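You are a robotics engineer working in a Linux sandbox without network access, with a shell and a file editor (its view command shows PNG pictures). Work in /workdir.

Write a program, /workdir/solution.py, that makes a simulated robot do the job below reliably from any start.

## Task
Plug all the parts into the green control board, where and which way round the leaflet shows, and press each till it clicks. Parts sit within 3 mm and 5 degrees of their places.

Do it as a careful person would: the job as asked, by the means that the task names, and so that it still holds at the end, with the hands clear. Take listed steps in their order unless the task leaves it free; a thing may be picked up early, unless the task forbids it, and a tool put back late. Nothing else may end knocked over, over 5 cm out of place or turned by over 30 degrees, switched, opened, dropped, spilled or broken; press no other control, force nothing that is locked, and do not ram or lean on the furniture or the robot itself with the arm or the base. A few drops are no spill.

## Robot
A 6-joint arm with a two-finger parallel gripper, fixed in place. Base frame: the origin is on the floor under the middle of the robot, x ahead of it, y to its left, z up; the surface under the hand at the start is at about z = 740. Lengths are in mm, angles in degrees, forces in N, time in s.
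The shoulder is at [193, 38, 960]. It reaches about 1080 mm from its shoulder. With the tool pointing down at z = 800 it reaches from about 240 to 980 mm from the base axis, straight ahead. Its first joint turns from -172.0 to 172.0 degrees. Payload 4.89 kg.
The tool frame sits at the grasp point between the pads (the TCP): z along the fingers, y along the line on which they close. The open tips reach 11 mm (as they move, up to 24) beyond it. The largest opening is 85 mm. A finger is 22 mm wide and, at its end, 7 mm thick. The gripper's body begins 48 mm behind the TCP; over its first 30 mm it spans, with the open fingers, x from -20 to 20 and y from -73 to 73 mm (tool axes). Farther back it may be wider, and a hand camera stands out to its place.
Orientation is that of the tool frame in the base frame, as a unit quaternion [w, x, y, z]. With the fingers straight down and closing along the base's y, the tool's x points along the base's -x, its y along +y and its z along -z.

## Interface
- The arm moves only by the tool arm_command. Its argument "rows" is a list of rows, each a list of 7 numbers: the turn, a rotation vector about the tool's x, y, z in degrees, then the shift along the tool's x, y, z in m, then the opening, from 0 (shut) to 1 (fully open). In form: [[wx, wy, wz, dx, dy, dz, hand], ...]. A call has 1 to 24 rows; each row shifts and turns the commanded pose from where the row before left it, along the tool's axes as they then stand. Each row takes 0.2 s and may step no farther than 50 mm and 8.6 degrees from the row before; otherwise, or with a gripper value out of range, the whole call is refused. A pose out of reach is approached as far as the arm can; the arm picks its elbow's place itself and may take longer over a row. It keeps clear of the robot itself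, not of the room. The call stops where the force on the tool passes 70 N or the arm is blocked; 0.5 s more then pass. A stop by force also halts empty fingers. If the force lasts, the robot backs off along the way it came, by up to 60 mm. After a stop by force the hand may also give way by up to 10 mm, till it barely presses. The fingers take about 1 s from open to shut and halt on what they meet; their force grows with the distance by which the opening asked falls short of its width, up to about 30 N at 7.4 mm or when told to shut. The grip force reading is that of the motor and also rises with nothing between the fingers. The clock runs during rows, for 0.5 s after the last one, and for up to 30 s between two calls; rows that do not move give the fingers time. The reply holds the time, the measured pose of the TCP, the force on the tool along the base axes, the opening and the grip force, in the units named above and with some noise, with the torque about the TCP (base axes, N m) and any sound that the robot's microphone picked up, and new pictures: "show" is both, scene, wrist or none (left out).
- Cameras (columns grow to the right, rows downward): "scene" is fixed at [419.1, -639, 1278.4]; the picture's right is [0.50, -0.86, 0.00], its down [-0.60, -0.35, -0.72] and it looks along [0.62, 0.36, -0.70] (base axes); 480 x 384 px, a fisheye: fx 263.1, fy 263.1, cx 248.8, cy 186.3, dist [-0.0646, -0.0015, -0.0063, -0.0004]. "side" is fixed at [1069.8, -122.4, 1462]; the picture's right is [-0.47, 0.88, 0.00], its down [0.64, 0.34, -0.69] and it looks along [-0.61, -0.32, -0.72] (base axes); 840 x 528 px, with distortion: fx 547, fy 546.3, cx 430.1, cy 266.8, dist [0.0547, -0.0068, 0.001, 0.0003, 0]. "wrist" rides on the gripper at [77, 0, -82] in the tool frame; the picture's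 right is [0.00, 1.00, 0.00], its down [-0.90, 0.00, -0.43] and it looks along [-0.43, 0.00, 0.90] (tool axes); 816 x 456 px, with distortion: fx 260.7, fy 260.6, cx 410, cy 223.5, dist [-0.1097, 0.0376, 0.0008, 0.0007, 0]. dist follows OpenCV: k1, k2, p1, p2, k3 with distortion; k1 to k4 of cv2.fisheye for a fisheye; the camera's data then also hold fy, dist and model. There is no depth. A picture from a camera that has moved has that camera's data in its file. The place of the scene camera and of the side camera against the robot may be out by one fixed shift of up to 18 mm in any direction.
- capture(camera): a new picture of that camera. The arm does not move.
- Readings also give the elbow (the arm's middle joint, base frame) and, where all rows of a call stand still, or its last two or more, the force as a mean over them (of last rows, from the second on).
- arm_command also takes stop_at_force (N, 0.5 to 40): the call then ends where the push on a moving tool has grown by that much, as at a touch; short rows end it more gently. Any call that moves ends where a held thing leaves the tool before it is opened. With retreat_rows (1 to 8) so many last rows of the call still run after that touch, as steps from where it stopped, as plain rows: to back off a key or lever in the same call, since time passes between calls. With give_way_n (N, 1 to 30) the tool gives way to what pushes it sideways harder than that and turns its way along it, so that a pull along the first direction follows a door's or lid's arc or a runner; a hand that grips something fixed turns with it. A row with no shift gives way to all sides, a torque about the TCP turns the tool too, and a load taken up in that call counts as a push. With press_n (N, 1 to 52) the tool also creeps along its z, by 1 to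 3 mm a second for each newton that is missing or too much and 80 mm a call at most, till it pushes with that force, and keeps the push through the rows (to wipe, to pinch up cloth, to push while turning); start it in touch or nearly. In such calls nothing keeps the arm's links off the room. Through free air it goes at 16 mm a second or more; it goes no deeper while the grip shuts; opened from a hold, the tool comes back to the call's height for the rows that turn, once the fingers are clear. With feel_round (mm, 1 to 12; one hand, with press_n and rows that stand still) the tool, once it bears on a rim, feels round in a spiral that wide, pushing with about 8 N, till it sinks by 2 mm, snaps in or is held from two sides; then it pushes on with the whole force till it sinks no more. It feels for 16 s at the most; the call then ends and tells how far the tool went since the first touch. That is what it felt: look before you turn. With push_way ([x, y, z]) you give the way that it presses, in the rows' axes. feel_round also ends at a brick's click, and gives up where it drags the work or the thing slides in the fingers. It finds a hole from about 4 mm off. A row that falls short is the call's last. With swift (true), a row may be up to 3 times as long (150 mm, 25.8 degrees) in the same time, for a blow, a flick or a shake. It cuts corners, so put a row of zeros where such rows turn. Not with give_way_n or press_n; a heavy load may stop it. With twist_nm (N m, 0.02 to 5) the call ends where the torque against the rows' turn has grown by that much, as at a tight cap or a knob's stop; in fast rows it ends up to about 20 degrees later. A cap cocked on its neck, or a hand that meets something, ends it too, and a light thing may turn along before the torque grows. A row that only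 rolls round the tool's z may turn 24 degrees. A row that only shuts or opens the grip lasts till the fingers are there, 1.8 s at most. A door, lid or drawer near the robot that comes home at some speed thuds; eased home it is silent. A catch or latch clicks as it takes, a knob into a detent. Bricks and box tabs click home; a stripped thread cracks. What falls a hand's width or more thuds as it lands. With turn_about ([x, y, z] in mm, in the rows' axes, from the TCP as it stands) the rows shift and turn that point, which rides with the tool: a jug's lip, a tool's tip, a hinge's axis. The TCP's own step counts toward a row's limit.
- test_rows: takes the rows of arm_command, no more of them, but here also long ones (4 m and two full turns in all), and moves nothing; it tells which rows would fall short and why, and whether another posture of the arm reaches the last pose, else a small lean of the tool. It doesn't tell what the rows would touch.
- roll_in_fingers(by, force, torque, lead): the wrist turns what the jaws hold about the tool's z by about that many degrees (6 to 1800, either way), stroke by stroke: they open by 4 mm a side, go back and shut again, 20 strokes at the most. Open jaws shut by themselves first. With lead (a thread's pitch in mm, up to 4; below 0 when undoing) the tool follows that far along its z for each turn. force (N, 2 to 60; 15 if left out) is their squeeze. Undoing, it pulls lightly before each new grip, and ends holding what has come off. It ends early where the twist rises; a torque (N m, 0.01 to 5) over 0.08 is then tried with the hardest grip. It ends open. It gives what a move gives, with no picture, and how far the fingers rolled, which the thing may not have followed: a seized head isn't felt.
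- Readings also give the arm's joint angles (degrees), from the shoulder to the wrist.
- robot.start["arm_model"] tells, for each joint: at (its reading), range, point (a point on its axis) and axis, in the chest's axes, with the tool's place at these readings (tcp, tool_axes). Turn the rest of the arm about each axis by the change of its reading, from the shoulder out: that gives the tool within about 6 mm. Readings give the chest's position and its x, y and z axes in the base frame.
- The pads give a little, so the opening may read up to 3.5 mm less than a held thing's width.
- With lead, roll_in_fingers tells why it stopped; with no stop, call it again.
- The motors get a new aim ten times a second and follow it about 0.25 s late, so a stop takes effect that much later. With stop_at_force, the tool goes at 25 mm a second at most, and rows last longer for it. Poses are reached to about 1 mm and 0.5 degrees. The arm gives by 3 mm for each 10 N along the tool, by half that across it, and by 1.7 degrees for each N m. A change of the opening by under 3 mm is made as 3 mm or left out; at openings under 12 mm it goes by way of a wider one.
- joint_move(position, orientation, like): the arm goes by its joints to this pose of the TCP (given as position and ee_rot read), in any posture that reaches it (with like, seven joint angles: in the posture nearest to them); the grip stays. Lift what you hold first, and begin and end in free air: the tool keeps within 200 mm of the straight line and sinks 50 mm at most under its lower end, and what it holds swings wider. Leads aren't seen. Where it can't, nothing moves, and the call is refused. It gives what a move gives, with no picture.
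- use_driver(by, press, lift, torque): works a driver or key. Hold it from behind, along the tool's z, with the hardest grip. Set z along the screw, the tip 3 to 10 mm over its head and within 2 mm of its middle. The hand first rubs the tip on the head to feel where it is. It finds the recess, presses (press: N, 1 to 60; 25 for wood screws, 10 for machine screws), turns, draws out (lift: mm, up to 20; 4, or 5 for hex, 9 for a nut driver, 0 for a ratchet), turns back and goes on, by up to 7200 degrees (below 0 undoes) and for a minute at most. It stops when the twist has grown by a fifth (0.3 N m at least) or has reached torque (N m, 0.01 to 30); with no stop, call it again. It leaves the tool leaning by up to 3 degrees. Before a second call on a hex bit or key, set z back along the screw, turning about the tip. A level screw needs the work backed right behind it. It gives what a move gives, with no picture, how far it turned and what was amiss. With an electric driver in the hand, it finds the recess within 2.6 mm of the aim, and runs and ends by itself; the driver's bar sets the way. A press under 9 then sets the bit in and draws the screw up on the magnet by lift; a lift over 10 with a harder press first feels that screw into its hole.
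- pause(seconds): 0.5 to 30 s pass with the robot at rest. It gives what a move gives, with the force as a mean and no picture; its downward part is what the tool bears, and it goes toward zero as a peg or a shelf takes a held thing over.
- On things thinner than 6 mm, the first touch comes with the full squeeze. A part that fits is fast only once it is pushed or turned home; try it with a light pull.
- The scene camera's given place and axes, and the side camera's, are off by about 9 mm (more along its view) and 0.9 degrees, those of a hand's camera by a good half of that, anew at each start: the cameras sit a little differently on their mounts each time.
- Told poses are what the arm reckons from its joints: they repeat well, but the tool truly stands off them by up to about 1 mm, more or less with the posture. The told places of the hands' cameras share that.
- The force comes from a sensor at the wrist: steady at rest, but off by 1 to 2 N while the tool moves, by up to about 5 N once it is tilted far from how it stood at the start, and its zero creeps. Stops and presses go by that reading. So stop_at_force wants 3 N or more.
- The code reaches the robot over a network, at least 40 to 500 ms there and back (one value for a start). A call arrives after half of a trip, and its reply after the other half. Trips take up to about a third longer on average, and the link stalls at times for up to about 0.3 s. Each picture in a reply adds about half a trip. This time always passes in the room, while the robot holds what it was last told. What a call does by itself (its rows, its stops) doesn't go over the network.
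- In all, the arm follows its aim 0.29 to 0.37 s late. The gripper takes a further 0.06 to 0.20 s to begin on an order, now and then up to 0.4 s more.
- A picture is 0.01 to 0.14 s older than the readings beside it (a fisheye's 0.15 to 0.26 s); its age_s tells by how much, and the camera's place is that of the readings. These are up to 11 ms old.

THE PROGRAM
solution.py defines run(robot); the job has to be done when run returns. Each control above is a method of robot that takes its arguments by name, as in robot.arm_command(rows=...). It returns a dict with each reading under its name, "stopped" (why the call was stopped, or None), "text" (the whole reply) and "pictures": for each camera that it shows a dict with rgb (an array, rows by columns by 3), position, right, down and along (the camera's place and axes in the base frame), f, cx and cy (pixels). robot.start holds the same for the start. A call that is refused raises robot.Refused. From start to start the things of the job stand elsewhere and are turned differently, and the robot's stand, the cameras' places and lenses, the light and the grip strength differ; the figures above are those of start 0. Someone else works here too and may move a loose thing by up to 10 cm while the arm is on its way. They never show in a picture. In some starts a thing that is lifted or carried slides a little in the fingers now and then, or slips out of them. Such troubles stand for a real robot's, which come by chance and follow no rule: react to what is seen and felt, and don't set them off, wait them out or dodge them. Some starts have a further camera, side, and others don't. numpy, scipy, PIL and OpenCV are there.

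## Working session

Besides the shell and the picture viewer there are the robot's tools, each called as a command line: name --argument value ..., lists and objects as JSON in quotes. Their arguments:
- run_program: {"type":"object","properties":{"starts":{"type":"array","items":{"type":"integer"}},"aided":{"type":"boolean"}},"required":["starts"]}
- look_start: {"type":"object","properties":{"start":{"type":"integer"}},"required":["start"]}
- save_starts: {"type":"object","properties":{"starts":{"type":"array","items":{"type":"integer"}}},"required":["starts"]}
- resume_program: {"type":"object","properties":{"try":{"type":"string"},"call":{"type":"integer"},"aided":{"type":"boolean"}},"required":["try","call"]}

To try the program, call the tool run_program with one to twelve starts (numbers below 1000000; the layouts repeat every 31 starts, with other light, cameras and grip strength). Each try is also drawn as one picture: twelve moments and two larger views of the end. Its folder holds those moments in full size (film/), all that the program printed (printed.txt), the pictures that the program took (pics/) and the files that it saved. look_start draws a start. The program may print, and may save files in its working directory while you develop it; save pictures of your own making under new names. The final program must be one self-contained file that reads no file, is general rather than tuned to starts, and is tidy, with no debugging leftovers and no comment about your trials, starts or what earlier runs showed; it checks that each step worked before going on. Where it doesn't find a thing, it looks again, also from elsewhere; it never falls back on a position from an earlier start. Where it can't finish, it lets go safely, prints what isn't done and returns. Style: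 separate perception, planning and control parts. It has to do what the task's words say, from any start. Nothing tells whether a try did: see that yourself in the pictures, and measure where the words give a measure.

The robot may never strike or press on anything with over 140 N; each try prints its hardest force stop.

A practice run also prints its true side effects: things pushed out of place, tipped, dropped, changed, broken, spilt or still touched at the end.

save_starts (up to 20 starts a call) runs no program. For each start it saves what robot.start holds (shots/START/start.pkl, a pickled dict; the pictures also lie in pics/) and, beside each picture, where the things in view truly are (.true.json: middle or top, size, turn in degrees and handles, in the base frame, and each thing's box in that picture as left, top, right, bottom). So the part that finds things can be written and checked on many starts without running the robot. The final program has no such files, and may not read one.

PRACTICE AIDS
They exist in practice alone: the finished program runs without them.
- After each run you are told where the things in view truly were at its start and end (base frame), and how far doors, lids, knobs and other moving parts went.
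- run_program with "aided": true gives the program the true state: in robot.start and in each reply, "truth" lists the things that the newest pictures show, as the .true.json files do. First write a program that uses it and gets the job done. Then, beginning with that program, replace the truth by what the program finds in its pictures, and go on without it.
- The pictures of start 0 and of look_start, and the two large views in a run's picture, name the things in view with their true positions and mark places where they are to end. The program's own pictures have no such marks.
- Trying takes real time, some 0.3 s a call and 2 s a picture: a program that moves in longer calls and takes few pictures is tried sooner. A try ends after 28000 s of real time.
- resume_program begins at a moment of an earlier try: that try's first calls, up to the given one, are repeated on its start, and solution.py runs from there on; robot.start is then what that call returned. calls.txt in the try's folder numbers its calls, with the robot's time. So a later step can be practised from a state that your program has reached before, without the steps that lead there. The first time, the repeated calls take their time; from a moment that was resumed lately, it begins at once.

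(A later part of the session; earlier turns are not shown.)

```bash
cd /workdir; sed -n 420,792p src/c_perception.py
```

```text
    inner = likeness[rows, :, colours.max(0)]
    before, after = (np.where(colour[:, None] < 0, 1.15 - inner, likeness[rows, :, colour])
                     for colour in colours)
    strength = slope[:, 1:-1] / (slope[:, 1:-1] + 30) * np.sqrt(before[:, 1:-7] * after[:, 7:-1])
    strength *= (slope[:, 1:-1] >= slope[:, 2:]) & (slope[:, 1:-1] > slope[:, :-2])
    strength *= view.read(lines)[1][:, 4:-4]
    best = (strength * np.exp(-(steps[4:-4] / (1.3 * reach)) ** 2)).argmax(1)
    weights = np.clip((strength[rows, best] - 0.05) / 0.22, 0, 1)
    offsets = steps[4 + best] + 0.5 * vertex(*(slope[rows, best + k] for k in range(3))).clip(-1, 1)
    shades = np.array(list(PALETTE.values()))[np.maximum(colours, GROUND[0])]
    contrasts = np.clip(norm(shades[0] - shades[1], axis=1) / 110, 0.25, 1) ** 2
    return Trace(points, pixels + offsets[:, None] * normals, normals, weights, contrasts)


def refine(shape, at, views, doubts, things=(), axes=np.eye(3), reaches=(5, 3, 2, 1.5)):
    """Fit a pose to the outlines in the views.

    The doubts tell how far it may turn about and move along the given axes.
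    """
    pivot = pose(axes, apply(at, shape.middle))
    local = inverse(pivot) @ at
    values = np.zeros(6)
    for reach in reaches:
        traces = [(view.lens, inverse(view.pose) @ pivot,
                   trace_outline(shape, pivot @ twist(values) @ local, view, reach, things))
                  for view in views]

        def residuals(candidate):
            moved = twist(candidate) @ local
            misses = [trace.misses(lens, to_camera @ moved) * trace.weights for lens, to_camera, trace in traces]
            return np.concatenate([np.concatenate(misses) / (0.3 * reach), 3 * candidate / doubts])

        values = solve_robustly(residuals, values, 4, 1.0, exact=6)
    return pivot @ twist(values) @ local


def outline_support(shape, at, view, things):
    """The shares of the outline and of its faint edges that the view confirms, and their points.

    The outline may be shifted a little as a whole, as the arm knows its own place only so well.
    """
    trace = trace_outline(shape, at, view, 2.5, things)
    misses = trace.misses(view.lens, inverse(view.pose) @ at)
    shifts = np.array(list(product(np.arange(-1.2, 1.3, 0.4), repeat=2)))
    hits = np.exp(-((misses + shifts @ trace.normals.T) / 1.1) ** 2) * np.minimum(2 * trace.weights, 1)
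    hits = hits[(hits @ trace.contrasts).argmax()]
    faint = hits[trace.contrasts < 0.4]
    return (hits @ trace.contrasts / (trace.contrasts.sum() + 1e-6),
            (faint.sum() + 4) / (len(faint) + 10), len(misses))


class Patch:
    """The colours that a view shows round a point, as evidence for something new there."""

    def __init__(self, view, centre, half_size, cell, things):
        self.origin, self.centre, self.cell = view.origin, centre, cell
        sight = unit(centre - view.origin)
        right = unit(np.cross(view.pose[:3, 1], sight))
        self.axes = np.array([right, np.cross(sight, right)])
        self.half = int(np.ceil(half_size / cell))
        steps = np.arange(-self.half, self.half + 1) * cell
        self.points = centre + np.stack(np.meshgrid(steps, steps), -1) @ self.axes
        colours, self.seen = view.sample(self.points)
        self.costs = colour_costs(colours)
        self.depths, known = (values.reshape(self.seen.shape) for values in
                              first_hits(things, self.origin, self.points.reshape(-1, 3)))
        self.gains = (ground_costs(self.costs, known, 2.5 / cell)[..., None] - self.costs) * self.seen[..., None]

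    def draw(self, shape, at, points):
        """Depth and colour (-1 where it misses) of the shape along the rays through the points."""
        rays = unit(points.reshape(-1, 3) - self.origin) @ at[:3, :3]
        depth, solid = shape.cast(apply(inverse(at), self.origin), rays)
        return depth, np.where(np.isfinite(depth), shape.colours[solid], -1)

    def search(self, shape, poses):
        """For poses centred on the patch: the evidence at the best shift, and that shift."""
        size = int(np.ceil(shape.radius / self.cell))
        inner = slice(self.half - size, self.half + size + 1)
        drawn = np.array([self.draw(shape, at, self.points[inner, inner])[1] for at in poses])
        scores = 0
        for colour in np.unique(shape.colours):
            windows = np.lib.stride_tricks.sliding_window_view(self.gains[..., colour], (2 * size + 1,) * 2)
            scores = scores + np.float32(drawn == colour) @ windows.reshape(len(windows) ** 2, -1).T
        rows, columns = np.divmod(scores.argmax(1), len(windows))
        return scores.max(1) * self.cell ** 2, (np.c_[columns, rows] - inner.start) * self.cell @ self.axes

    def weigh(self, shape, at):
        """The evidence for the shape at this pose, and the share of its colours that match."""
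        depth, colours = self.draw(shape, at, self.points)
        shown = np.flatnonzero((colours >= 0) & self.seen.ravel() & (depth < self.depths.ravel() + 4))
        gains, costs = (values.reshape(-1, len(COLOURS))[shown, colours[shown]]
                        for values in (self.gains, self.costs))
        return gains.sum() * self.cell ** 2, (1 - costs / MISMATCH).sum() / max(len(shown), 1)


def ground_costs(costs, known, slack):
    """How unlike the bench, or the known things within slack cells, each pixel is."""
    ground = np.minimum(costs[..., GROUND[0]], costs[..., GROUND[1]] + 0.7)
    kernel = np.ones((2 * int(slack) + 1,) * 2, np.uint8)
    for colour in np.unique(known):
        near = cv2.dilate(np.uint8(known == colour), kernel) > 0
        ground = np.where(near, np.minimum(ground, costs[..., colour]), ground)
    return ground


@dataclass
class Verdict:
    evidence: float          # for the part as against the background, in mm squared
    colour: float            # share of its area that has the right colour
    outline: float           # share of its outline that is found, by contrast
    faint: float             # share of its faint edges, as of metal on the bench, that is found

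    @property
    def quality(self):
        return self.colour * self.outline

    @property
    def convincing(self):
        return self.quality > 0.22 and self.evidence > 180

    @property
    def score(self):
        return max(self.evidence, 1.0) * (0.25 + self.quality) * (1 + self.faint)


def judge(shape, at, views, things):
    """How well the views bear out a shape at a pose; those spoilt by glare or shade count less."""
    middle = apply(at, shape.middle)
    rows, weights = [], []
    for view in views:
        evidence, colour = Patch(view, middle, shape.radius, 0.8, things).weigh(shape, at)
        outline, faint, count = outline_support(shape, at, view, things)
        rows.append((evidence, colour, outline, faint))
        weights.append(count * view.resolution(middle) * (0.1 + colour * outline) ** 1.5 + 1e-6)
    return Verdict(*np.average(rows, 0, weights))


# ---- loose parts ----

MAP_CELL = 1.5


def compare_with_scene(view, scene, height):
    """For a map at this height over the bench: its points, and what the view shows at them.

    The masks tell where it shows the bare bench, something known, and something unknown.
    """
    frame = scene.bench @ shift(z=height)
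    colours, seen = view.flat(frame, WORK_RADIUS, MAP_CELL)
    steps = (np.arange(len(seen)) - len(seen) // 2) * MAP_CELL
    points = apply(frame, np.stack([*np.meshgrid(steps, steps), np.zeros(seen.shape)], -1))
    seen &= scene.is_open(points) & (norm(points - view.origin, axis=-1) < view.lens.focal[0] / 0.5)
    known = np.full(seen.shape, GROUND[0])
    known[seen] = first_hits(scene.things(), view.origin, points[seen])[1]
    costs = colour_costs(colours)
    telling = [i for i, name in enumerate(COLOURS) if name not in ("silver", "white", "pcb")]
    unknown = seen & (ground_costs(costs, known, 2) - costs[..., telling].min(-1) > 1.2)
    bare = seen & (known == GROUND[0]) & (costs[..., GROUND[0]] < 2)
    return points, bare, seen & (known != GROUND[0]), unknown


def find_spots(view, scene):
    """(strength, point) of the places where something lies that isn't yet accounted for."""
    def blurred(mask, sigma):
        return cv2.GaussianBlur(np.float32(mask), (0, 0), sigma / MAP_CELL)

    points, bare, known, unknown = compare_with_scene(view, scene, 8)
    response = (blurred(unknown, 5) - 0.6 * blurred(unknown, 15)) * (blurred(bare | known, 20) > 0.22)
    peaks = (response == cv2.dilate(response, np.ones((13, 13)))) & (response > 0.25)
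    return sorted(zip(response[peaks], points[peaks]), key=lambda spot: -spot[0])


def find_clutter(views, scene):
    """Points over the leads and whatever else lies on the bench, besides the known things."""
    votes = 0.0
    for view in views:
        points, bare, known, unknown = compare_with_scene(view, scene, 2)
        unknown &= cv2.dilate(np.uint8(known), np.ones((7, 7), np.uint8)) == 0
        votes = votes + (1.0 * unknown - (bare & ~unknown)) / norm(points - view.origin, axis=-1) ** 3
    return points[votes > 0] + 3 * UP


def find_bench_points(scene):
    """A grid over the span of the board and the parts, well away from the bench's edges."""
    span = np.vstack([apply(scene.board, BOARD.corners), *[part.middle for part in scene.loose]])
    sides = ConvexHull(span[:, :2]).equations
    points = apply(scene.bench, list(product(range(-400, 401, 15), range(-400, 401, 15), [0])))
    points = points[(points[:, :2] @ sides[:, :2].T + sides[:, 2] < 10).all(1)]
    for normal, offset, overhang in scene.edges:
        points = points[points @ normal < offset - (30 if overhang > 50 else 55)]
    return points


def best_views(views, point, count):
    """The views that show the point best."""
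    def worth(view):
        return view.shows(point, 22) ** 2 * view.resolution(point) * unit(view.origin - point)[2]
    return sorted((view for view in views if view.shows(point, 10) > 0.6), key=worth, reverse=True)[:count]


def levels_under(point, scene):
    """The heights over the bench on which a part at this point may lie."""
    x, y, _ = np.abs(apply(inverse(scene.board), point))
    if x < 125 and y < 95:
        return [BOARD_HEIGHT + 3] * bool(x < 105 and y < 75) + [5.0] * bool(x > 95 or y > 65)
    if scene.holder is not None and (np.abs(apply(inverse(scene.holder), point)[:2]) < (128, 38)).all():
        return [3.0]
    return [0.0]


def guess_poses(kind, patch, floor, any_tilt):
    """(evidence, pose) for the ways in which the kind could lie on the floor in the patch."""
    shape = kind.shape
    attitudes = [rest for rest, _ in kind.rests]
    if any_tilt:
        attitudes = [turn("x", tilt) @ turn("z", roll) for tilt in np.arange(0, 181, 22.5)
                     for roll in np.arange(0, 360 / kind.symmetry, 22.5 / max(np.sin(np.radians(tilt)), 0.01))]
    turns = np.array([turn("z", yaw) @ attitude for attitude in attitudes for yaw in range(0, 360, 15)])
    turns[:, :3, 3] = 0
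    middles = spread(turns, shape.middle[None])[:, 0]
    heights = floor + middles[:, 2] - spread(turns, shape.corners)[..., 2].min(1)

    def placed(targets):
        sights = targets - patch.origin
        poses = turns.copy()
        poses[:, :3, 3] = patch.origin + sights * ((heights - patch.origin[2]) / sights[..., 2])[:, None] - middles
        return poses

    evidence, shifts = patch.search(shape, placed(patch.centre))
    poses, guesses = placed(patch.centre + shifts), []
    for index in np.argsort(-evidence)[:150]:
        if len(guesses) < 8 and all(turn_between(kind, poses[index], other) > 35 for _, other in guesses):
            guesses.append((evidence[index], poses[index]))
    return guesses


def turn_between(kind, first, second):
    """The angle between two poses of a part, but for turns that make no difference to it."""
    traces = [np.trace(first[:3, :3].T @ (second @ twin)[:3, :3]) for twin in kind.twins]
    return np.degrees(np.arccos(np.clip((max(traces) - 1) / 2, -1, 1)))


def overlap(first, second):
    """The share of one part's edges that lie well inside the other part, whichever is more."""
    return max((b.kind.shape.distance(apply(inverse(b.pose) @ a.pose, a.kind.shape.edge_samples[0])) < -0.5).mean()
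               for a, b in ((first, second), (second, first)))


def lies_flat(kind, at, scene):
    """Whether a part at this pose is on the bare bench, in one of its ways to rest."""
    lowest = apply(at, kind.shape.corners)[:, 2].min() - scene.bench[2, 3]
    return (levels_under(apply(at, kind.shape.middle), scene) == [0.0] and abs(lowest) < 1.5
            and level_out(kind, at, 0, 4) is not at)


def settle(kind, at, views, scene, things, reaches=(5, 3, 2, 1.5)):
    """Refine the pose of a part that lies flat on the bench, or anyhow on something else."""
    doubts = (20, 20, 30, 15, 15, 10)
    flat = lies_flat(kind, at, scene)
    if flat:
        at, doubts = level_out(kind, at, scene.bench[2, 3], 4), (0.4, 0.4, 30, 15, 15, 0.4)
    fitted = refine(kind.shape, at, views, doubts, things, reaches=reaches)
    if kind.symmetry > 2:
        fitted = fitted @ turn("z", -untwist(inverse(at) @ fitted)[2])
    return level_out(kind, fitted, scene.bench[2, 3], 4) if flat else fitted


def level_out(kind, at, floor, limit):
    """The nearest pose in which the part rests on the floor, if it is within limit degrees."""
    ups = np.array([(rest @ twin)[2, :3] for rest, _ in kind.rests for twin in kind.twins])
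    up = ups[(ups @ at[2, :3]).argmax()]
    if up @ at[2, :3] < np.cos(np.radians(limit)):
        return at
    righting = pose(Rotation.align_vectors([UP], [at[:3, :3] @ up])[0].as_matrix())
    at = turned_about(apply(at, kind.shape.middle), righting) @ at
    return shift(z=floor - apply(at, kind.shape.corners)[:, 2].min()) @ at


def identify(point, views, kinds, scene, without=None, any_tilt=False):
    """The part of one of these kinds that best explains the views at a point, or None."""
    views = best_views(views, point, 3)
    if not views:
        return None
    things = scene.things(without)
    guesses = []
    for kind in kinds:
        patch = Patch(views[0], point, kind.shape.radius + 16, kind.shape.radius / 15, things)
        marked = patch.gains[..., [COLOURS.index(name) for name in kind.mark]].max(-1) > 1.2
        if marked.sum() * patch.cell ** 2 > 10:
            for level in levels_under(point, scene):
                found = guess_poses(kind, patch, scene.bench[2, 3] + level, any_tilt)
                guesses += [(evidence, kind, at) for evidence, at in found[:8 if len(kinds) == 1 else 3]]
    guesses.sort(key=lambda guess: -guess[0])
    parts = [fit_part(kind, at, views, scene, things) for evidence, kind, at in guesses[:8]
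             if evidence > max(100.0, 0.6 * guesses[0][0])]
    return max(parts, key=lambda part: part.verdict.score, default=None)


def fit_part(kind, at, views, scene, things):
    at = settle(kind, at, views, scene, things)
    return Part(kind, at, views, judge(kind.shape, at, views, things))


def polish(part, scene, things):
    """Fit again from poses turned a little, as long as that gives a better fit."""
    for _ in range(4):
        axes = "z" if lies_flat(part.kind, part.pose, scene) else "xyz"
        poses = [turned_about(part.middle, turn(axis, angle)) @ part.pose
                 for axis in axes for angle in (-12, -6, 6, 12)]
        best = max((fit_part(part.kind, at, part.views, scene, things) for at in poses),
                   key=lambda other: other.verdict.score)
        if best.verdict.score < 1.03 * part.verdict.score:
            break
        part = best
    return part


# ---- a part in the hand ----

def edge_field(view):
    """The edges in a view, as complex numbers: doubled direction, and clearness up to 1."""
    image = cv2.GaussianBlur(np.sqrt(view.rgb), (0, 0), 0.6)
    slopes = cv2.Sobel(image, cv2.CV_32F, 1, 0) + 1j * cv2.Sobel(image, cv2.CV_32F, 0, 1)
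    return (slopes ** 2).sum(-1) / ((np.abs(slopes) ** 2).sum(-1) + 16) * view.free


class Imprint:
    """The edges that a part showed when it had just been grasped, to tell later how it has slid."""

    def __init__(self, shape, in_tool, view):
        at = view.tool @ in_tool
        corners = view.pixels(apply(at, shape.corners))
        low = np.maximum(np.int32(corners.min(0)) - 3, 0)
        high = np.minimum(np.int32(corners.max(0)) + 4, view.lens.size)
        pixels = np.stack(np.meshgrid(*map(np.arange, low, high)), -1)
        rays = view.lens.rays(pixels) @ view.pose[:3, :3].T
        depths = first_hits([(shape, at)], view.origin, view.origin + rays.reshape(-1, 3))[0]
        depths = cv2.erode(depths.reshape(rays.shape[:2]).clip(0, 1e3), np.ones((4, 4)))
        edges = edge_field(view)[pixels[..., 1], pixels[..., 0]]
        chosen = (depths < 999) & (np.abs(edges) > 0.25) & (pixels[..., 0] % 2 == 0)
        self.points = apply(inverse(view.tool), view.origin + rays[chosen] * depths[chosen, None])
        self.edges, self.in_tool = edges[chosen], in_tool
        self.middle = apply(in_tool, shape.middle)

    def locate(self, view):
        """The part's pose in the tool's frame now, and how well the view agrees with that.

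        Between the pads it can turn about the tool's y, and slide across or along the line of sight.
        """
        along = unit((self.middle - CAMERA[:3, 3]) * (1, 0, 1))
        across = np.cross((0, 1, 0), along)
        best = np.zeros(3)
        for steps, counts in (((10, 0.5, 3), (3, 30, 4)), ((2, 0.15, 0.7), (4, 8, 4))):
            ranges = [np.arange(-count, count + 1) * step for step, count in zip(steps, counts)]
            trials = best + np.array(list(product(*ranges)))
            slides = shift(*self.middle) @ turn("y", trials[:, 0]) @ shift(*-self.middle)
            slides[:, :3, 3] += trials[:, 1:] @ [across, along]
            scores = self.agreement(view, slides)
            chosen = (scores - np.abs(trials) @ (0.012, 0.004, 0.015)).argmax()
            best = trials[chosen]
        return slides[chosen] @ self.in_tool, scores[chosen]

    def agreement(self, view, slides):
        """For each slide, how well the view shows the edges again; 1 if just as they were."""
        field = edge_field(view)
        field = np.float32(np.dstack([field.real, field.imag]))
        scores = []
        for first in range(0, len(slides), 500):
            to_camera = inverse(view.pose) @ view.tool @ slides[first:first + 500]
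            pixels = np.float32(view.lens.project(spread(to_camera, self.points)))
            found = cv2.remap(field, pixels[..., 0], pixels[..., 1], cv2.INTER_LINEAR)
            scores.append(found[..., 0] @ self.edges.real + found[..., 1] @ self.edges.imag)
        return np.concatenate(scores) / (np.abs(self.edges) ** 2).sum()
```

```bash
cd /workdir; cat src/d_planning.py
```

```text
# ======================================================================================
# Planning: what the arm can reach, how to grasp and regrasp, and which way to go
# ======================================================================================

HOVER = 36.0             # the hand comes and goes straight over this height
MAX_LEAN = 67.0          # of the tool from the vertical
TIP_ROOM = 0.5           # the least room under the fingertips; more at a socket
NUDGE = 28.0             # a part that can't be grasped is pushed this far
REGRASP_COST = 5.0
SLACK = {"source": 3.0, "bench": 3.0, "pocket": 3.0, "socket": 2.0}  # of each open finger


class Kinematics:
    """The six-joint arm with its elbow up, measured from the robot's own model of it."""

    def __init__(self, start):
        model = start["arm_model"]
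        points = np.array(model["point"]) + start["chest position"]
        axes = np.array(model["axis"])
        self.base = points[0]
        self.upper = norm(np.cross(points[3] - points[1], axes[1]))
        self.fore = norm(np.cross(points[4] - points[3], axes[1]))
        self.aside = (points[5] - points[0]) @ axes[1]
        self.wrist = norm(np.cross(points[6] - points[5], axes[6]))
        self.tool = (np.add(model["tcp"], start["chest position"]) - points[5]) @ axes[6]
        self.limits = np.delete(model["range"], 2, 0) + (6, -6)
        self.limits[2, 0], self.limits[4] = 12, (24, 156)  # clear of the singular postures

    def solve(self, tools, leeway=0.0):
        """Joint angles (NaN out of reach) and the centres of balls that cover wrist and forearm."""
        x, z = tools[:, :3, 0], tools[:, :3, 2]
        centre = tools[:, :3, 3] - self.tool * z - self.base
        swing = np.arctan2(centre[:, 1], centre[:, 0]) - np.arcsin(
            np.minimum(self.aside / norm(centre[:, :2], axis=1), 1))
        ahead = np.c_[np.cos(swing), np.sin(swing), 0 * swing]
        left = np.cross(UP, ahead)
        link = unit(np.cross(z, left))
        pitch = np.arctan2(-link[:, 2], (link * ahead).sum(1))
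        end = centre - self.wrist * link - self.aside * left
        reach, height = (end * ahead).sum(1), end[:, 2]
        bend = np.arccos(np.clip((reach ** 2 + height ** 2 - self.upper ** 2 - self.fore ** 2)
                                 / (2 * self.upper * self.fore), -1, 1))
        lift = np.arctan2(reach, height) - np.arctan2(self.fore * np.sin(bend),
                                                      self.upper + self.fore * np.cos(bend))
        joints = np.degrees(np.c_[swing, lift, bend, lift + bend - pitch,
                                  np.arccos(np.clip((z * left).sum(1), -1, 1)),
                                  np.arctan2((x * np.cross(link, z)).sum(1), -(x * link).sum(1))])
        beyond = (joints < self.limits[:, 0] - leeway) | (joints > self.limits[:, 1] + leeway)
        inward = np.minimum(reach + 80, norm(tools[:, :2, 3] - self.base[:2], axis=1)) < 280 - 5 * leeway
        joints[beyond.any(1) | inward] = np.nan
        elbow = self.upper * (np.sin(lift)[:, None] * ahead + np.cos(lift)[:, None] * UP)
        balls = [centre + 55 * z, centre, centre - 25 * z, centre - 50 * link,
                 centre - (self.wrist + 20) * link, end + 70 * left, end - 15 * left,
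                 0.8 * end + 0.2 * elbow, 0.6 * end + 0.4 * elbow]
        return joints, np.stack(balls, 1) + self.base

    def forward(self, joints):
        swing, lift, bend, first, second, roll = joints.T
        return (shift(*self.base) @ turn("z", swing) @ turn("y", lift) @ shift(z=self.upper)
                @ turn("y", bend) @ shift(0, self.aside, self.fore) @ turn("y", -first)
                @ shift(self.wrist) @ turn("x", 90 - second) @ turn("y", 180) @ turn("z", roll)
                @ shift(z=self.tool))


class Relief:
    """The height of the obstacles over each spot of the bench."""

    def __init__(self, frame, cell, reach, solids=(), points=np.zeros((0, 3))):
        self.to_grid = np.diag([1 / cell, 1 / cell, 1, 1]) @ shift(reach, reach) @ inverse(frame)
        self.cell = cell
        heights = np.zeros((int(2 * reach / cell),) * 2, np.float32)
        x, y, z = np.clip(apply(self.to_grid, points), 0, len(heights) - 1).T
        heights[np.int32(y + 0.5), np.int32(x + 0.5)] = z
        for corners in sorted((apply(self.to_grid, solid.corners) for solid in solids),
                              key=lambda corners: corners[:, 2].max()):
            outline = cv2.convexHull(np.int32(corners[:, :2] * 16))
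            cv2.fillConvexPoly(heights, outline, float(corners[:, 2].max()), shift=4)
        self.grown = {0: heights}

    def clearances(self, tools, points, margin):
        """For each tool pose, the heights of its points over all that is within margin of them."""
        if margin not in self.grown:
            size = 2 * int(round(margin / self.cell)) + 1
            self.grown[margin] = cv2.dilate(
                self.grown[0], cv2.getStructuringElement(cv2.MORPH_ELLIPSE, (size, size)))
        heights = self.grown[margin]
        placed = spread(np.float32(self.to_grid @ tools), np.float32(points))
        cells = np.clip(placed[..., :2] + 0.5, 0, len(heights) - 1).astype(np.int32)
        return placed[..., 2] - heights[cells[..., 1], cells[..., 0]]

    def clearance(self, tools, points, margin):
        return self.clearances(tools, points, margin).min(1)

    def arm_is_clear(self, balls):
        return self.clearance(np.eye(4)[None], balls, 52) > 54


@cache
def finger_points(opening, slack):
    """Points on both fingers' lower ends, at this opening and with slack more on each side."""
    points = [Shape(finger(width)[:2], spacing=3.5).edge_samples[0]
              for width in (opening, min(opening + 2 * slack, FULL_OPENING))]
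    points = np.vstack([points[0][points[0][:, 1] < opening / 2 + 1], finger(opening)[0].corners,
                        points[1][points[1][:, 1] > opening / 2 + slack + 1]])
    return np.vstack([points, points * (1, -1, 1)])


@cache
def body_points(opening):
    """Points on the rest of the hand."""
    links = finger(opening)[2:]
    solids = [*links, *[link.moved(turn("z", 180)) for link in links], *PALM, CAMERA_BODY]
    return np.vstack([solid.corners for solid in solids]
                     + [Shape([CAMERA_BODY], spacing=9).edge_samples[0]])


def open_width(width, role):
    """How far the fingers open round a part. To less than 14 mm they don't go directly."""
    return max(width + 2 * SLACK[role], 14.0)


def hover_over(tool, height=HOVER):
    """The tool drawn back upward, in the plane of its pads."""
    closing = tool[:3, 1]
    return shift(*height * unit(UP - closing[2] * closing)) @ tool


# ---- grasps ----

@dataclass
class Grasps:
    """Ways to hold one kind of part."""

    tools: np.ndarray        # tool poses in the part's frame
    widths: np.ndarray
    costs: np.ndarray        # high for small patches of contact, far from the part's middle
    press_costs: np.ndarray  # high where pressing the part home would turn it in the fingers

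    def __getitem__(self, chosen):
        return Grasps(*[values[chosen] for values in vars(self).values()])


class Faces:
    """What two pads that close along one of a part's axes can touch of it."""

    STEP = 0.7

    def __init__(self, kind, axis):
        self.kind, self.closing = kind, np.eye(3)[axis]
        shape = kind.shape
        ranges = [np.arange(low + 0.3, high, self.STEP) for low, high in zip(shape.low, shape.high)]
        ranges[axis] = [0.0]
        points = np.array(list(product(*ranges)))
        depths = []
        for side in (1, -1):
            source = shape.middle + 4000 * side * self.closing
            depths.append(source @ self.closing * side - shape.cast(source, unit(points - source))[0])
        solid = np.isfinite(depths).all(0)
        self.points, self.depths = points[solid], np.array(depths)[:, solid]

    def hold(self, tip, approach):
        """Width, middle along the closing axis, cost and press cost of pads that end at tip."""
        offsets = self.points - tip
        covered = ((np.abs(offsets @ np.cross(self.closing, approach)) < PAD_WIDTH / 2 - 0.7)
                   & (offsets @ approach < -0.7) & (offsets @ approach > -PAD_LENGTH))
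        if not covered.any():
            return None
        depths = self.depths[:, covered]
        outer = depths.max(1)
        patches = [self.points[covered][touching] for touching in depths > outer[:, None] - 0.45]
        low = np.max([patch.min(0) for patch in patches], 0) - 1.6
        high = np.min([patch.max(0) for patch in patches], 0) + 1.6
        patch = min((patch[((patch > low) & (patch < high)).all(1)] for patch in patches), key=len)
        if len(patch) * self.STEP ** 2 < 8 or (outer < self.depths.max(1) - 1.0).any():
            return None
        centre, size = patch.mean(0), np.sqrt(patch.var(0).sum())
        lever = np.cross(centre - self.kind.mass_centre, self.closing)
        bite = ((tip - patch) @ approach).max()
        cost = (3.2 / size) ** 2 + (norm(lever) / 9) ** 2 + (3.2 / bite) ** 4
        overhang = np.cross(centre, self.closing)[2]
        return outer.sum(), (outer[0] - outer[1]) / 2, cost, (overhang / size) ** 2 + 0.5 * cost


def tip_places(kind, approach, across):
    """Where the pads may end: on a grid round the part's middle, or just over what it rests on."""
    centre = kind.mass_centre
    tips = [centre + depth * approach + aside * across
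            for aside, depth in product((-9, -4.5, 0, 4.5, 9), np.arange(-6.4, 10, 1.3))]
    for rest, _ in kind.steady_rests:
        up = rest[2, :3]
        along = np.cross(up, np.cross(approach, across))
        if norm(along) > 0.999 and angle_between(approach, -up) < MAX_LEAN:
            height = TIP_ROOM + 0.1 + PAD_WIDTH / 2 * abs(across @ up) - apply(rest, centre)[2]
            tips += [centre + height * up + step * along for step in np.arange(-18, 18.1, 0.9)]
    return tips


@cache
def grasps_of(kind):
    found = []
    for axis in (0, 2) if kind.symmetry > 2 else (0, 1, 2):
        faces = Faces(kind, axis)
        closing = faces.closing
        for pitch in np.arange(0, 360, 5.0):
            approach = Rotation.from_rotvec(np.radians(pitch) * closing).apply(np.roll(closing, 1))
            across = np.cross(closing, approach)
            for tip in tip_places(kind, approach, across):
                tip = tip - (tip @ closing) * closing
                held = faces.hold(tip, approach)
                if held is None or held[2] > 5:
                    continue
                width, offset, cost, press_cost = held
                cost += ((tip - kind.mass_centre) @ across / 12) ** 2
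                tool = pose(np.c_[across, closing, approach],
                            tip + offset * closing - fingertip(width) * approach)
                found += [(side, width, cost, press_cost) for side in (tool, tool @ turn("z", 180))]
    return Grasps(*map(np.array, zip(*found)))


@dataclass(eq=False)
class Station:
    """A pose at which a part lies, or at which it may be put."""

    pose: np.ndarray
    role: str                # "source", "bench", "pocket" or "socket"
    cost: float = 0.0
    seat: tuple = None       # of a socket


class Planner:
    """Plans the handling of one part, in one state of the scene."""

    def __init__(self, kinematics, scene, kind, without=None):
        self.kinematics, self.scene, self.kind = kinematics, scene, kind
        solids = scene.obstacles(without)
        self.fine = Relief(scene.bench, 0.5, WORK_RADIUS + 40, solids)
        self.coarse = Relief(scene.bench, 4.0, 900, solids)
        self.clutter = Relief(scene.bench, 1.0, WORK_RADIUS + 40, points=scene.clutter)

    def costs(self, tools, widths, role, thorough=True):
        """What it costs to stand at each of these tool poses; inf where the arm can't."""
        costs = np.full(len(tools), np.inf)
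        lean = angle_between(tools[:, :3, 2], -UP)
        tips = (tools[:, 2, 3] + fingertip(widths) * tools[:, 2, 2]
                - np.abs(tools[:, 2, 0]) * PAD_WIDTH / 2 - self.scene.bench[2, 3])
        index = np.flatnonzero((lean < MAX_LEAN) & (tips > TIP_ROOM))
        joints, balls = self.kinematics.solve(tools[index])
        above, _ = self.kinematics.solve(shift(z=HOVER + 10) @ tools[index])
        fits = np.isfinite(joints + above).all(1) & self.coarse.arm_is_clear(balls)
        fits &= self.coarse.clearance(tools[index], CAMERA_BODY.corners, 4) > 6
        index, joints = index[fits], joints[fits]
        camera_low = np.maximum(-tools[index, 2, 0], 0)
        costs[index] = ((lean[index] / 50) ** 2 + 3 * camera_low ** 4 + (14 / joints[:, 2]) ** 2
                        + (np.abs(joints[:, 5]) / 175) ** 12)
        openings = np.ceil(widths[index] * 2) / 2
        for opening in np.unique(openings) if thorough else ():
            chosen = index[openings == opening]
            slack = (open_width(opening, role) - opening) / 2 if role else 0.0
            fingers = finger_points(opening, slack)
            body = self.coarse.clearance(tools[chosen], body_points(opening + 2 * slack), 8)
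            tight = self.fine.clearance(tools[chosen], fingers, 0.5)
            roomy = self.fine.clearance(tools[chosen], fingers, 3)
            tangled = self.clutter.clearances(tools[chosen], fingers, 2) < 0
            room = TIP_ROOM + (0.6 if role == "socket" else -0.15)
            costs[chosen] += np.where((body > 5) & (tight > room), 0, np.inf)
            costs[chosen] += (1.5 * (roomy < room) + 0.7 / np.maximum(tight, 1) + 4 / np.maximum(body, 5)
                              + np.sqrt(tangled.sum(1)) * 2)
        return costs

    def options(self, station, grasps, thorough=True):
        """For each grasp, its least cost at the station and the part's pose for that."""
        poses = np.array([station.pose @ twin for twin in self.kind.twins])
        costs = np.array([self.costs(at @ grasps.tools, grasps.widths, station.role, thorough)
                          for at in poses])
        if station.role == "socket":
            costs += grasps.press_costs
        return costs.min(0), poses[costs.argmin(0)]

    def first_leg(self, first_grasps, first_costs, goals):
        """The cheapest way to begin toward a goal, with regrasps on the way where it takes them.

        Returns the index of the first grasp and the station to go to, or None.
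        """
        arrive = np.array([self.options(goal, first_grasps)[0] + goal.cost for goal in goals])
        total = first_costs + arrive
        if total.min() < first_costs.min() + REGRASP_COST + 3:
            chosen, grasp = np.unravel_index(total.argmin(), total.shape)
            return grasp, goals[chosen]
        grasps, stations = grasps_of(self.kind), goals + self.stops()
        is_goal = np.arange(len(stations)) < len(goals)
        extra = np.array([station.cost for station in stations])
        arrive, onward = (np.array([self.options(s, held, s in goals)[0] for s in stations])
                          for held in (first_grasps, grasps))
        checked = is_goal.copy()
        while True:
            remaining, following = np.where(is_goal, extra, np.inf), np.full(len(stations), -1)
            for _ in range(3):
                holding = onward + remaining[:, None]
                leaving = onward + grasps.costs + holding.min(0)
                better = ~is_goal & (leaving.min(1) + REGRASP_COST + extra < remaining)
                following[better] = holding.argmin(0)[leaving.argmin(1)][better]
                remaining[better] = (leaving.min(1) + REGRASP_COST + extra)[better]
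            total = first_costs + arrive + remaining[:, None]
            chosen, grasp = np.unravel_index(total.argmin(), total.shape)
            if not np.isfinite(total[chosen, grasp]):
                return None
            chain = [chosen]
            while following[chain[-1]] >= 0:
                chain.append(following[chain[-1]])
            if checked[chain].all():
                return grasp, stations[chosen]
            for index in np.array(chain)[~checked[chain]]:
                arrive[index] = self.options(stations[index], first_grasps)[0]
                onward[index] = self.options(stations[index], grasps)[0]
                checked[index] = True

    def plan_pick(self, part, goals):
        """A grasp (one of Grasps), the tool's pose for it and where to take the part; or None."""
        grasps = grasps_of(self.kind)
        costs, poses = self.options(Station(part.pose, "source"), grasps)
        for tried in self.scene.tried:
            steps = inverse(tried) @ poses @ grasps.tools
            alike = np.maximum(np.abs(steps[:, 1, 1]) + steps[:, 2, 2] - 1, 0) ** 8
            costs += 1.5 * alike * (norm(steps[:, :3, 3], axis=1) < 25)
        usable = np.flatnonzero(np.isfinite(costs))
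        if not goals or not len(usable):
            return None
        leg = self.first_leg(grasps[usable], (costs + grasps.costs)[usable], goals)
        if leg is None:
            return None
        best = usable[leg[0]]
        return grasps[[best]], poses[best] @ grasps.tools[best], self.plan_put(grasps[[best]], [leg[1]])

    def plan_put(self, grasp, stations):
        """The best of the stations for a part that is held so, turned to suit the hand; or None."""
        best, least = None, np.inf
        for station in stations:
            (cost,), (at,) = self.options(station, grasp)
            if cost + station.cost < least:
                best, least = replace(station, pose=at), cost + station.cost
        return best

    def plan_put_away(self, grasp):
        """A place on the bench for a part that is held so; if need be, one where it tips over."""
        spots, in_tool = self.free_spots(), inverse(grasp.tools[0])
        lowest = max(apply(in_tool, self.kind.shape.corners)[:, 2].max(), fingertip(grasp.widths[0]) + 1)
        upright = [Station(spot @ turn("z", yaw) @ turn("y", 180) @ shift(z=-lowest) @ in_tool, "bench", 20)
                   for spot, yaw in product(spots, range(0, 360, 45))]
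        return self.plan_put(grasp, self.rests_at(spots) + upright)

    def plan_press(self, at):
        """The pose in which the shut fingertips stand just over the part's top, or None."""
        leans = [turn(axis, degrees) for axis in "xy" for degrees in range(-40, 41, 10)]
        tools = np.array([at @ turn("z", yaw) @ turn("y", 180) @ lean
                          for yaw in range(0, 360, 90) for lean in leans])
        pad = finger(0.0)[0].corners
        tips = spread(tools, np.vstack([pad, pad * (1, -1, 1)]))
        lowest = tips[..., 2:] < tips[..., 2:].min(1, keepdims=True) + 1
        top = apply(at, (self.kind.shape.high[2] + 2) * UP)
        tools[:, :3, 3] += top - (tips * lowest).sum(1) / lowest.sum(1)
        costs = self.costs(shift(z=-10) @ tools, np.zeros(len(tools)), None)
        return tools[costs.argmin()] if np.isfinite(costs.min()) else None

    def plan_nudge(self, part):
        """The poses between which the shut fingertips push the part toward more room, or None."""
        def astray(point):
            return norm((self.scene.bench_points - point)[:, :2], axis=1).min()

        outline = apply(part.pose, self.kind.shape.edge_samples[0])
        sunk = min(self.fine.clearance(np.eye(4)[None], outline, 0)[0], 0)
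        best, least = None, np.inf
        for bearing, lean in product(range(0, 360, 15), (0, 20, -20, 40, -40)):
            frame = shift(*part.middle[:2]) @ turn("z", bearing)
            way = frame[:3, 0]
            path = np.array([shift(*way * NUDGE * share) for share in (0.25, 0.5, 0.75, 1.0, 1.3)])
            if (self.fine.clearance(path, outline, 0).min() < sunk - 1.5
                    or astray(part.middle + NUDGE * way) > max(astray(part.middle), 12)):
                continue
            crowding = sum((self.coarse.clearances(path[3:4], outline * (1, 1, 0) + self.scene.bench[2, 3] * UP, margin)
                            < -0.5).mean() for margin in (4, 12, 24))
            ahead = apply(inverse(frame), outline)
            ahead = ahead[np.abs(ahead[:, 1]) < 8]
            for yaw in (0, 90, 180, 270):
                hand = turn("y", lean) @ turn("z", yaw) @ turn("y", 180) @ shift(z=-fingertip(0))
                front = apply(hand, finger_points(0.0, 0.0))
                front = front[front[:, 2] < 15, 0].max()
                tools = np.array([frame @ shift(ahead[:, 0].min() - front + step) @ hand
                                  for step in np.linspace(-4, NUDGE, 9)])
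                tools[:, 2, 3] += 1.5 - self.fine.clearance(tools, finger_points(0.0, 0.0), 1.5).min()
                bite = ahead[:, 2].max() - lowest_tip(tools[0], 0)
                if bite > 2.5:
                    cost = self.costs(tools[::4], np.zeros(3), None).max() + 5 * crowding + 12 / bite
                    if cost < least:
                        best, least = tools[[0, -1]], cost
        return best

    def sockets(self):
        return [Station(self.scene.board @ shift(*seat), "socket", 3.0 * rank, seat)
                for rank, seat in enumerate(self.scene.free_seats(self.kind))]

    def free_spots(self, count=3, avoid=None):
        """Frames on the bench with room all round, well within the arm's reach."""
        points = self.scene.bench_points
        frames = np.array([shift(*point) for point in points])
        room = sum((relief.clearance(frames, np.zeros((1, 3)), margin) > -0.5) * 1.0
                   for relief, margin in ((self.coarse, 48), (self.coarse, 64), (self.coarse, 88),
                                          (self.clutter, 25), (self.clutter, 35)))
        worth = room - (norm(points[:, :2] - self.kinematics.base[:2], axis=1) / 200 - 3.2) ** 2
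        worth[self.coarse.clearance(frames, np.zeros((1, 3)), 32) < -0.5] = -np.inf
        if avoid is not None:
            worth[norm(points - avoid, axis=1) < 130] = -np.inf
        spots = []
        while len(spots) < count and np.isfinite(worth.max()):
            spots.append(frames[worth.argmax()])
            worth[norm(points - points[worth.argmax()], axis=1) < 110] = -np.inf
        return spots

    def rests_at(self, spots):
        """The steady ways to set the part down at these spots."""
        yaws = np.arange(0, 360 if self.kind.symmetry <= 2 else 1, 30)
        return [Station(spot @ turn("z", yaw) @ rest, "bench", 25 / tipping + 0.3 * rank)
                for rank, spot in enumerate(spots)
                for (rest, tipping), yaw in product(self.kind.steady_rests, yaws)]

    def stops(self):
        """Where the part can be put down for a new grasp: on the bench, or in the holder."""
        stations = self.rests_at(self.free_spots(2))
        if self.scene.holder is not None:
            for (x, y, z), side in product(self.kind.pockets, (1, -1)):
                at = self.scene.holder @ shift(x, side * y, z) @ turn("z", 90 - 90 * side)
                if self.fine.clearance(at[None], self.kind.shape.corners * (1, 1, 0), 3)[0] > -12:
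                    stations.append(Station(at, "pocket", 2.0))
        return stations


# ---- viewpoints and routes ----

class Navigator:
    """Finds poses and ways in free air, for the hand at one opening with what it carries."""

    def __init__(self, kinematics, scene, opening, load=np.zeros((0, 3))):
        self.kinematics = kinematics
        unknown = LEAFLET_TOP + 10 if scene.leaflet is None else 24
        blanket = box(3000, 3000, 0, unknown, "table").moved(scene.bench)
        self.relief = Relief(scene.bench, 4.0, 900, scene.obstacles() + [blanket])
        opening = float(np.ceil(opening))
        self.points = np.vstack([finger_points(opening, 0.0)[::3], body_points(opening), load])

    def survey(self, tools, leeway=0.0):
        """For each tool pose: the joint angles, and the hand's clearance; -inf where the arm can't."""
        joints, balls = self.kinematics.solve(tools, leeway)
        possible = np.isfinite(joints).all(1) & self.relief.arm_is_clear(balls)
        clearance = np.full(len(tools), -np.inf)
        clearance[possible] = self.relief.clearance(tools[possible], self.points, 8)
        return joints, clearance

    def viewpoint(self, target, distance, current, earlier=()):
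        """A tool pose nearby from which the camera sees the target, and not as the earlier views."""
        tilt, azimuth, roll = np.array([(0, 0, roll) for roll in range(0, 360, 15)] + list(
            product((12, 24, 36, 48, 60), range(0, 360, 30), range(0, 360, 20)))).T
        aims = shift(*target) @ turn("z", azimuth) @ turn("y", tilt) @ turn("z", roll - azimuth)
        scales = (1.0, 1.2, 1.5, 2.0)
        cameras = np.vstack([aims @ shift(z=distance * scale) @ turn("x", 180 - 15) for scale in scales])
        tools = cameras @ inverse(CAMERA)
        joints, clearance = self.survey(tools)
        here = self.kinematics.solve(current[None], 10)[0]
        costs = (np.tile((tilt / 30) ** 2, len(scales)) + np.repeat(scales, len(tilt)) * 6
                 + np.nan_to_num(np.abs(joints - here).max(1)) / 120 + (20 / joints[:, 2]) ** 2)
        for view in earlier:
            sights = angle_between(cameras[:, :3, 3] - target, view.origin - target)
            sides = angle_between(cameras[:, :3, 0], view.pose[:3, 0])
            costs += 3 * np.exp(-(sights / 30) ** 2) + 1.5 * np.exp(-(sides / 50) ** 2)
        costs[clearance < 15] = np.inf
        return tools[costs.argmin()] if np.isfinite(costs.min()) else None

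    def risen(self, tool):
        """The tool raised straight up until it is free to go sideways, or as far as it gets."""
        tools = np.array([shift(z=height) @ tool for height in range(0, 330, 5)])
        joints, clearance = self.survey(tools, 4)
        reachable = np.logical_and.accumulate(np.isfinite(joints).all(1))
        return tools[np.where(reachable, np.minimum(clearance, 6), -np.inf).argmax()]

    def route(self, start, goal):
        """Closely spaced tool poses from over the start to over the goal, or None."""
        ends = np.array([self.risen(start), self.risen(goal)])
        joints, clearance = self.survey(ends, 5)
        if not np.isfinite(joints).all():
            return None
        shares = np.linspace(0, 1, 121)[:, None]
        bump = np.sin(np.pi * shares) ** 0.7
        wanted = min(5, clearance.min() - 1) + min(12, gap(*ends)[0] / 15) * bump[:, 0] ** 2
        postures = joints[0] + shares * (joints[1] - joints[0])
        for lift, straight in product((0, 15, 35, 70, 120, 200, 300), (True, False)):
            if straight:
                tools = self.kinematics.forward(postures)
                tools[:, :3, 3] = (1 - shares) * ends[0, :3, 3] + shares * ends[1, :3, 3] + lift * bump * UP
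            else:
                tools = self.kinematics.forward(postures - lift / 12 * bump * (0, 1, 0, 1, 0, 0))
            angles, clearance = self.survey(tools, 5)
            if (clearance > wanted).all() and np.abs(np.diff(angles, axis=0)).max() < 8:
                return tools
        return None
```

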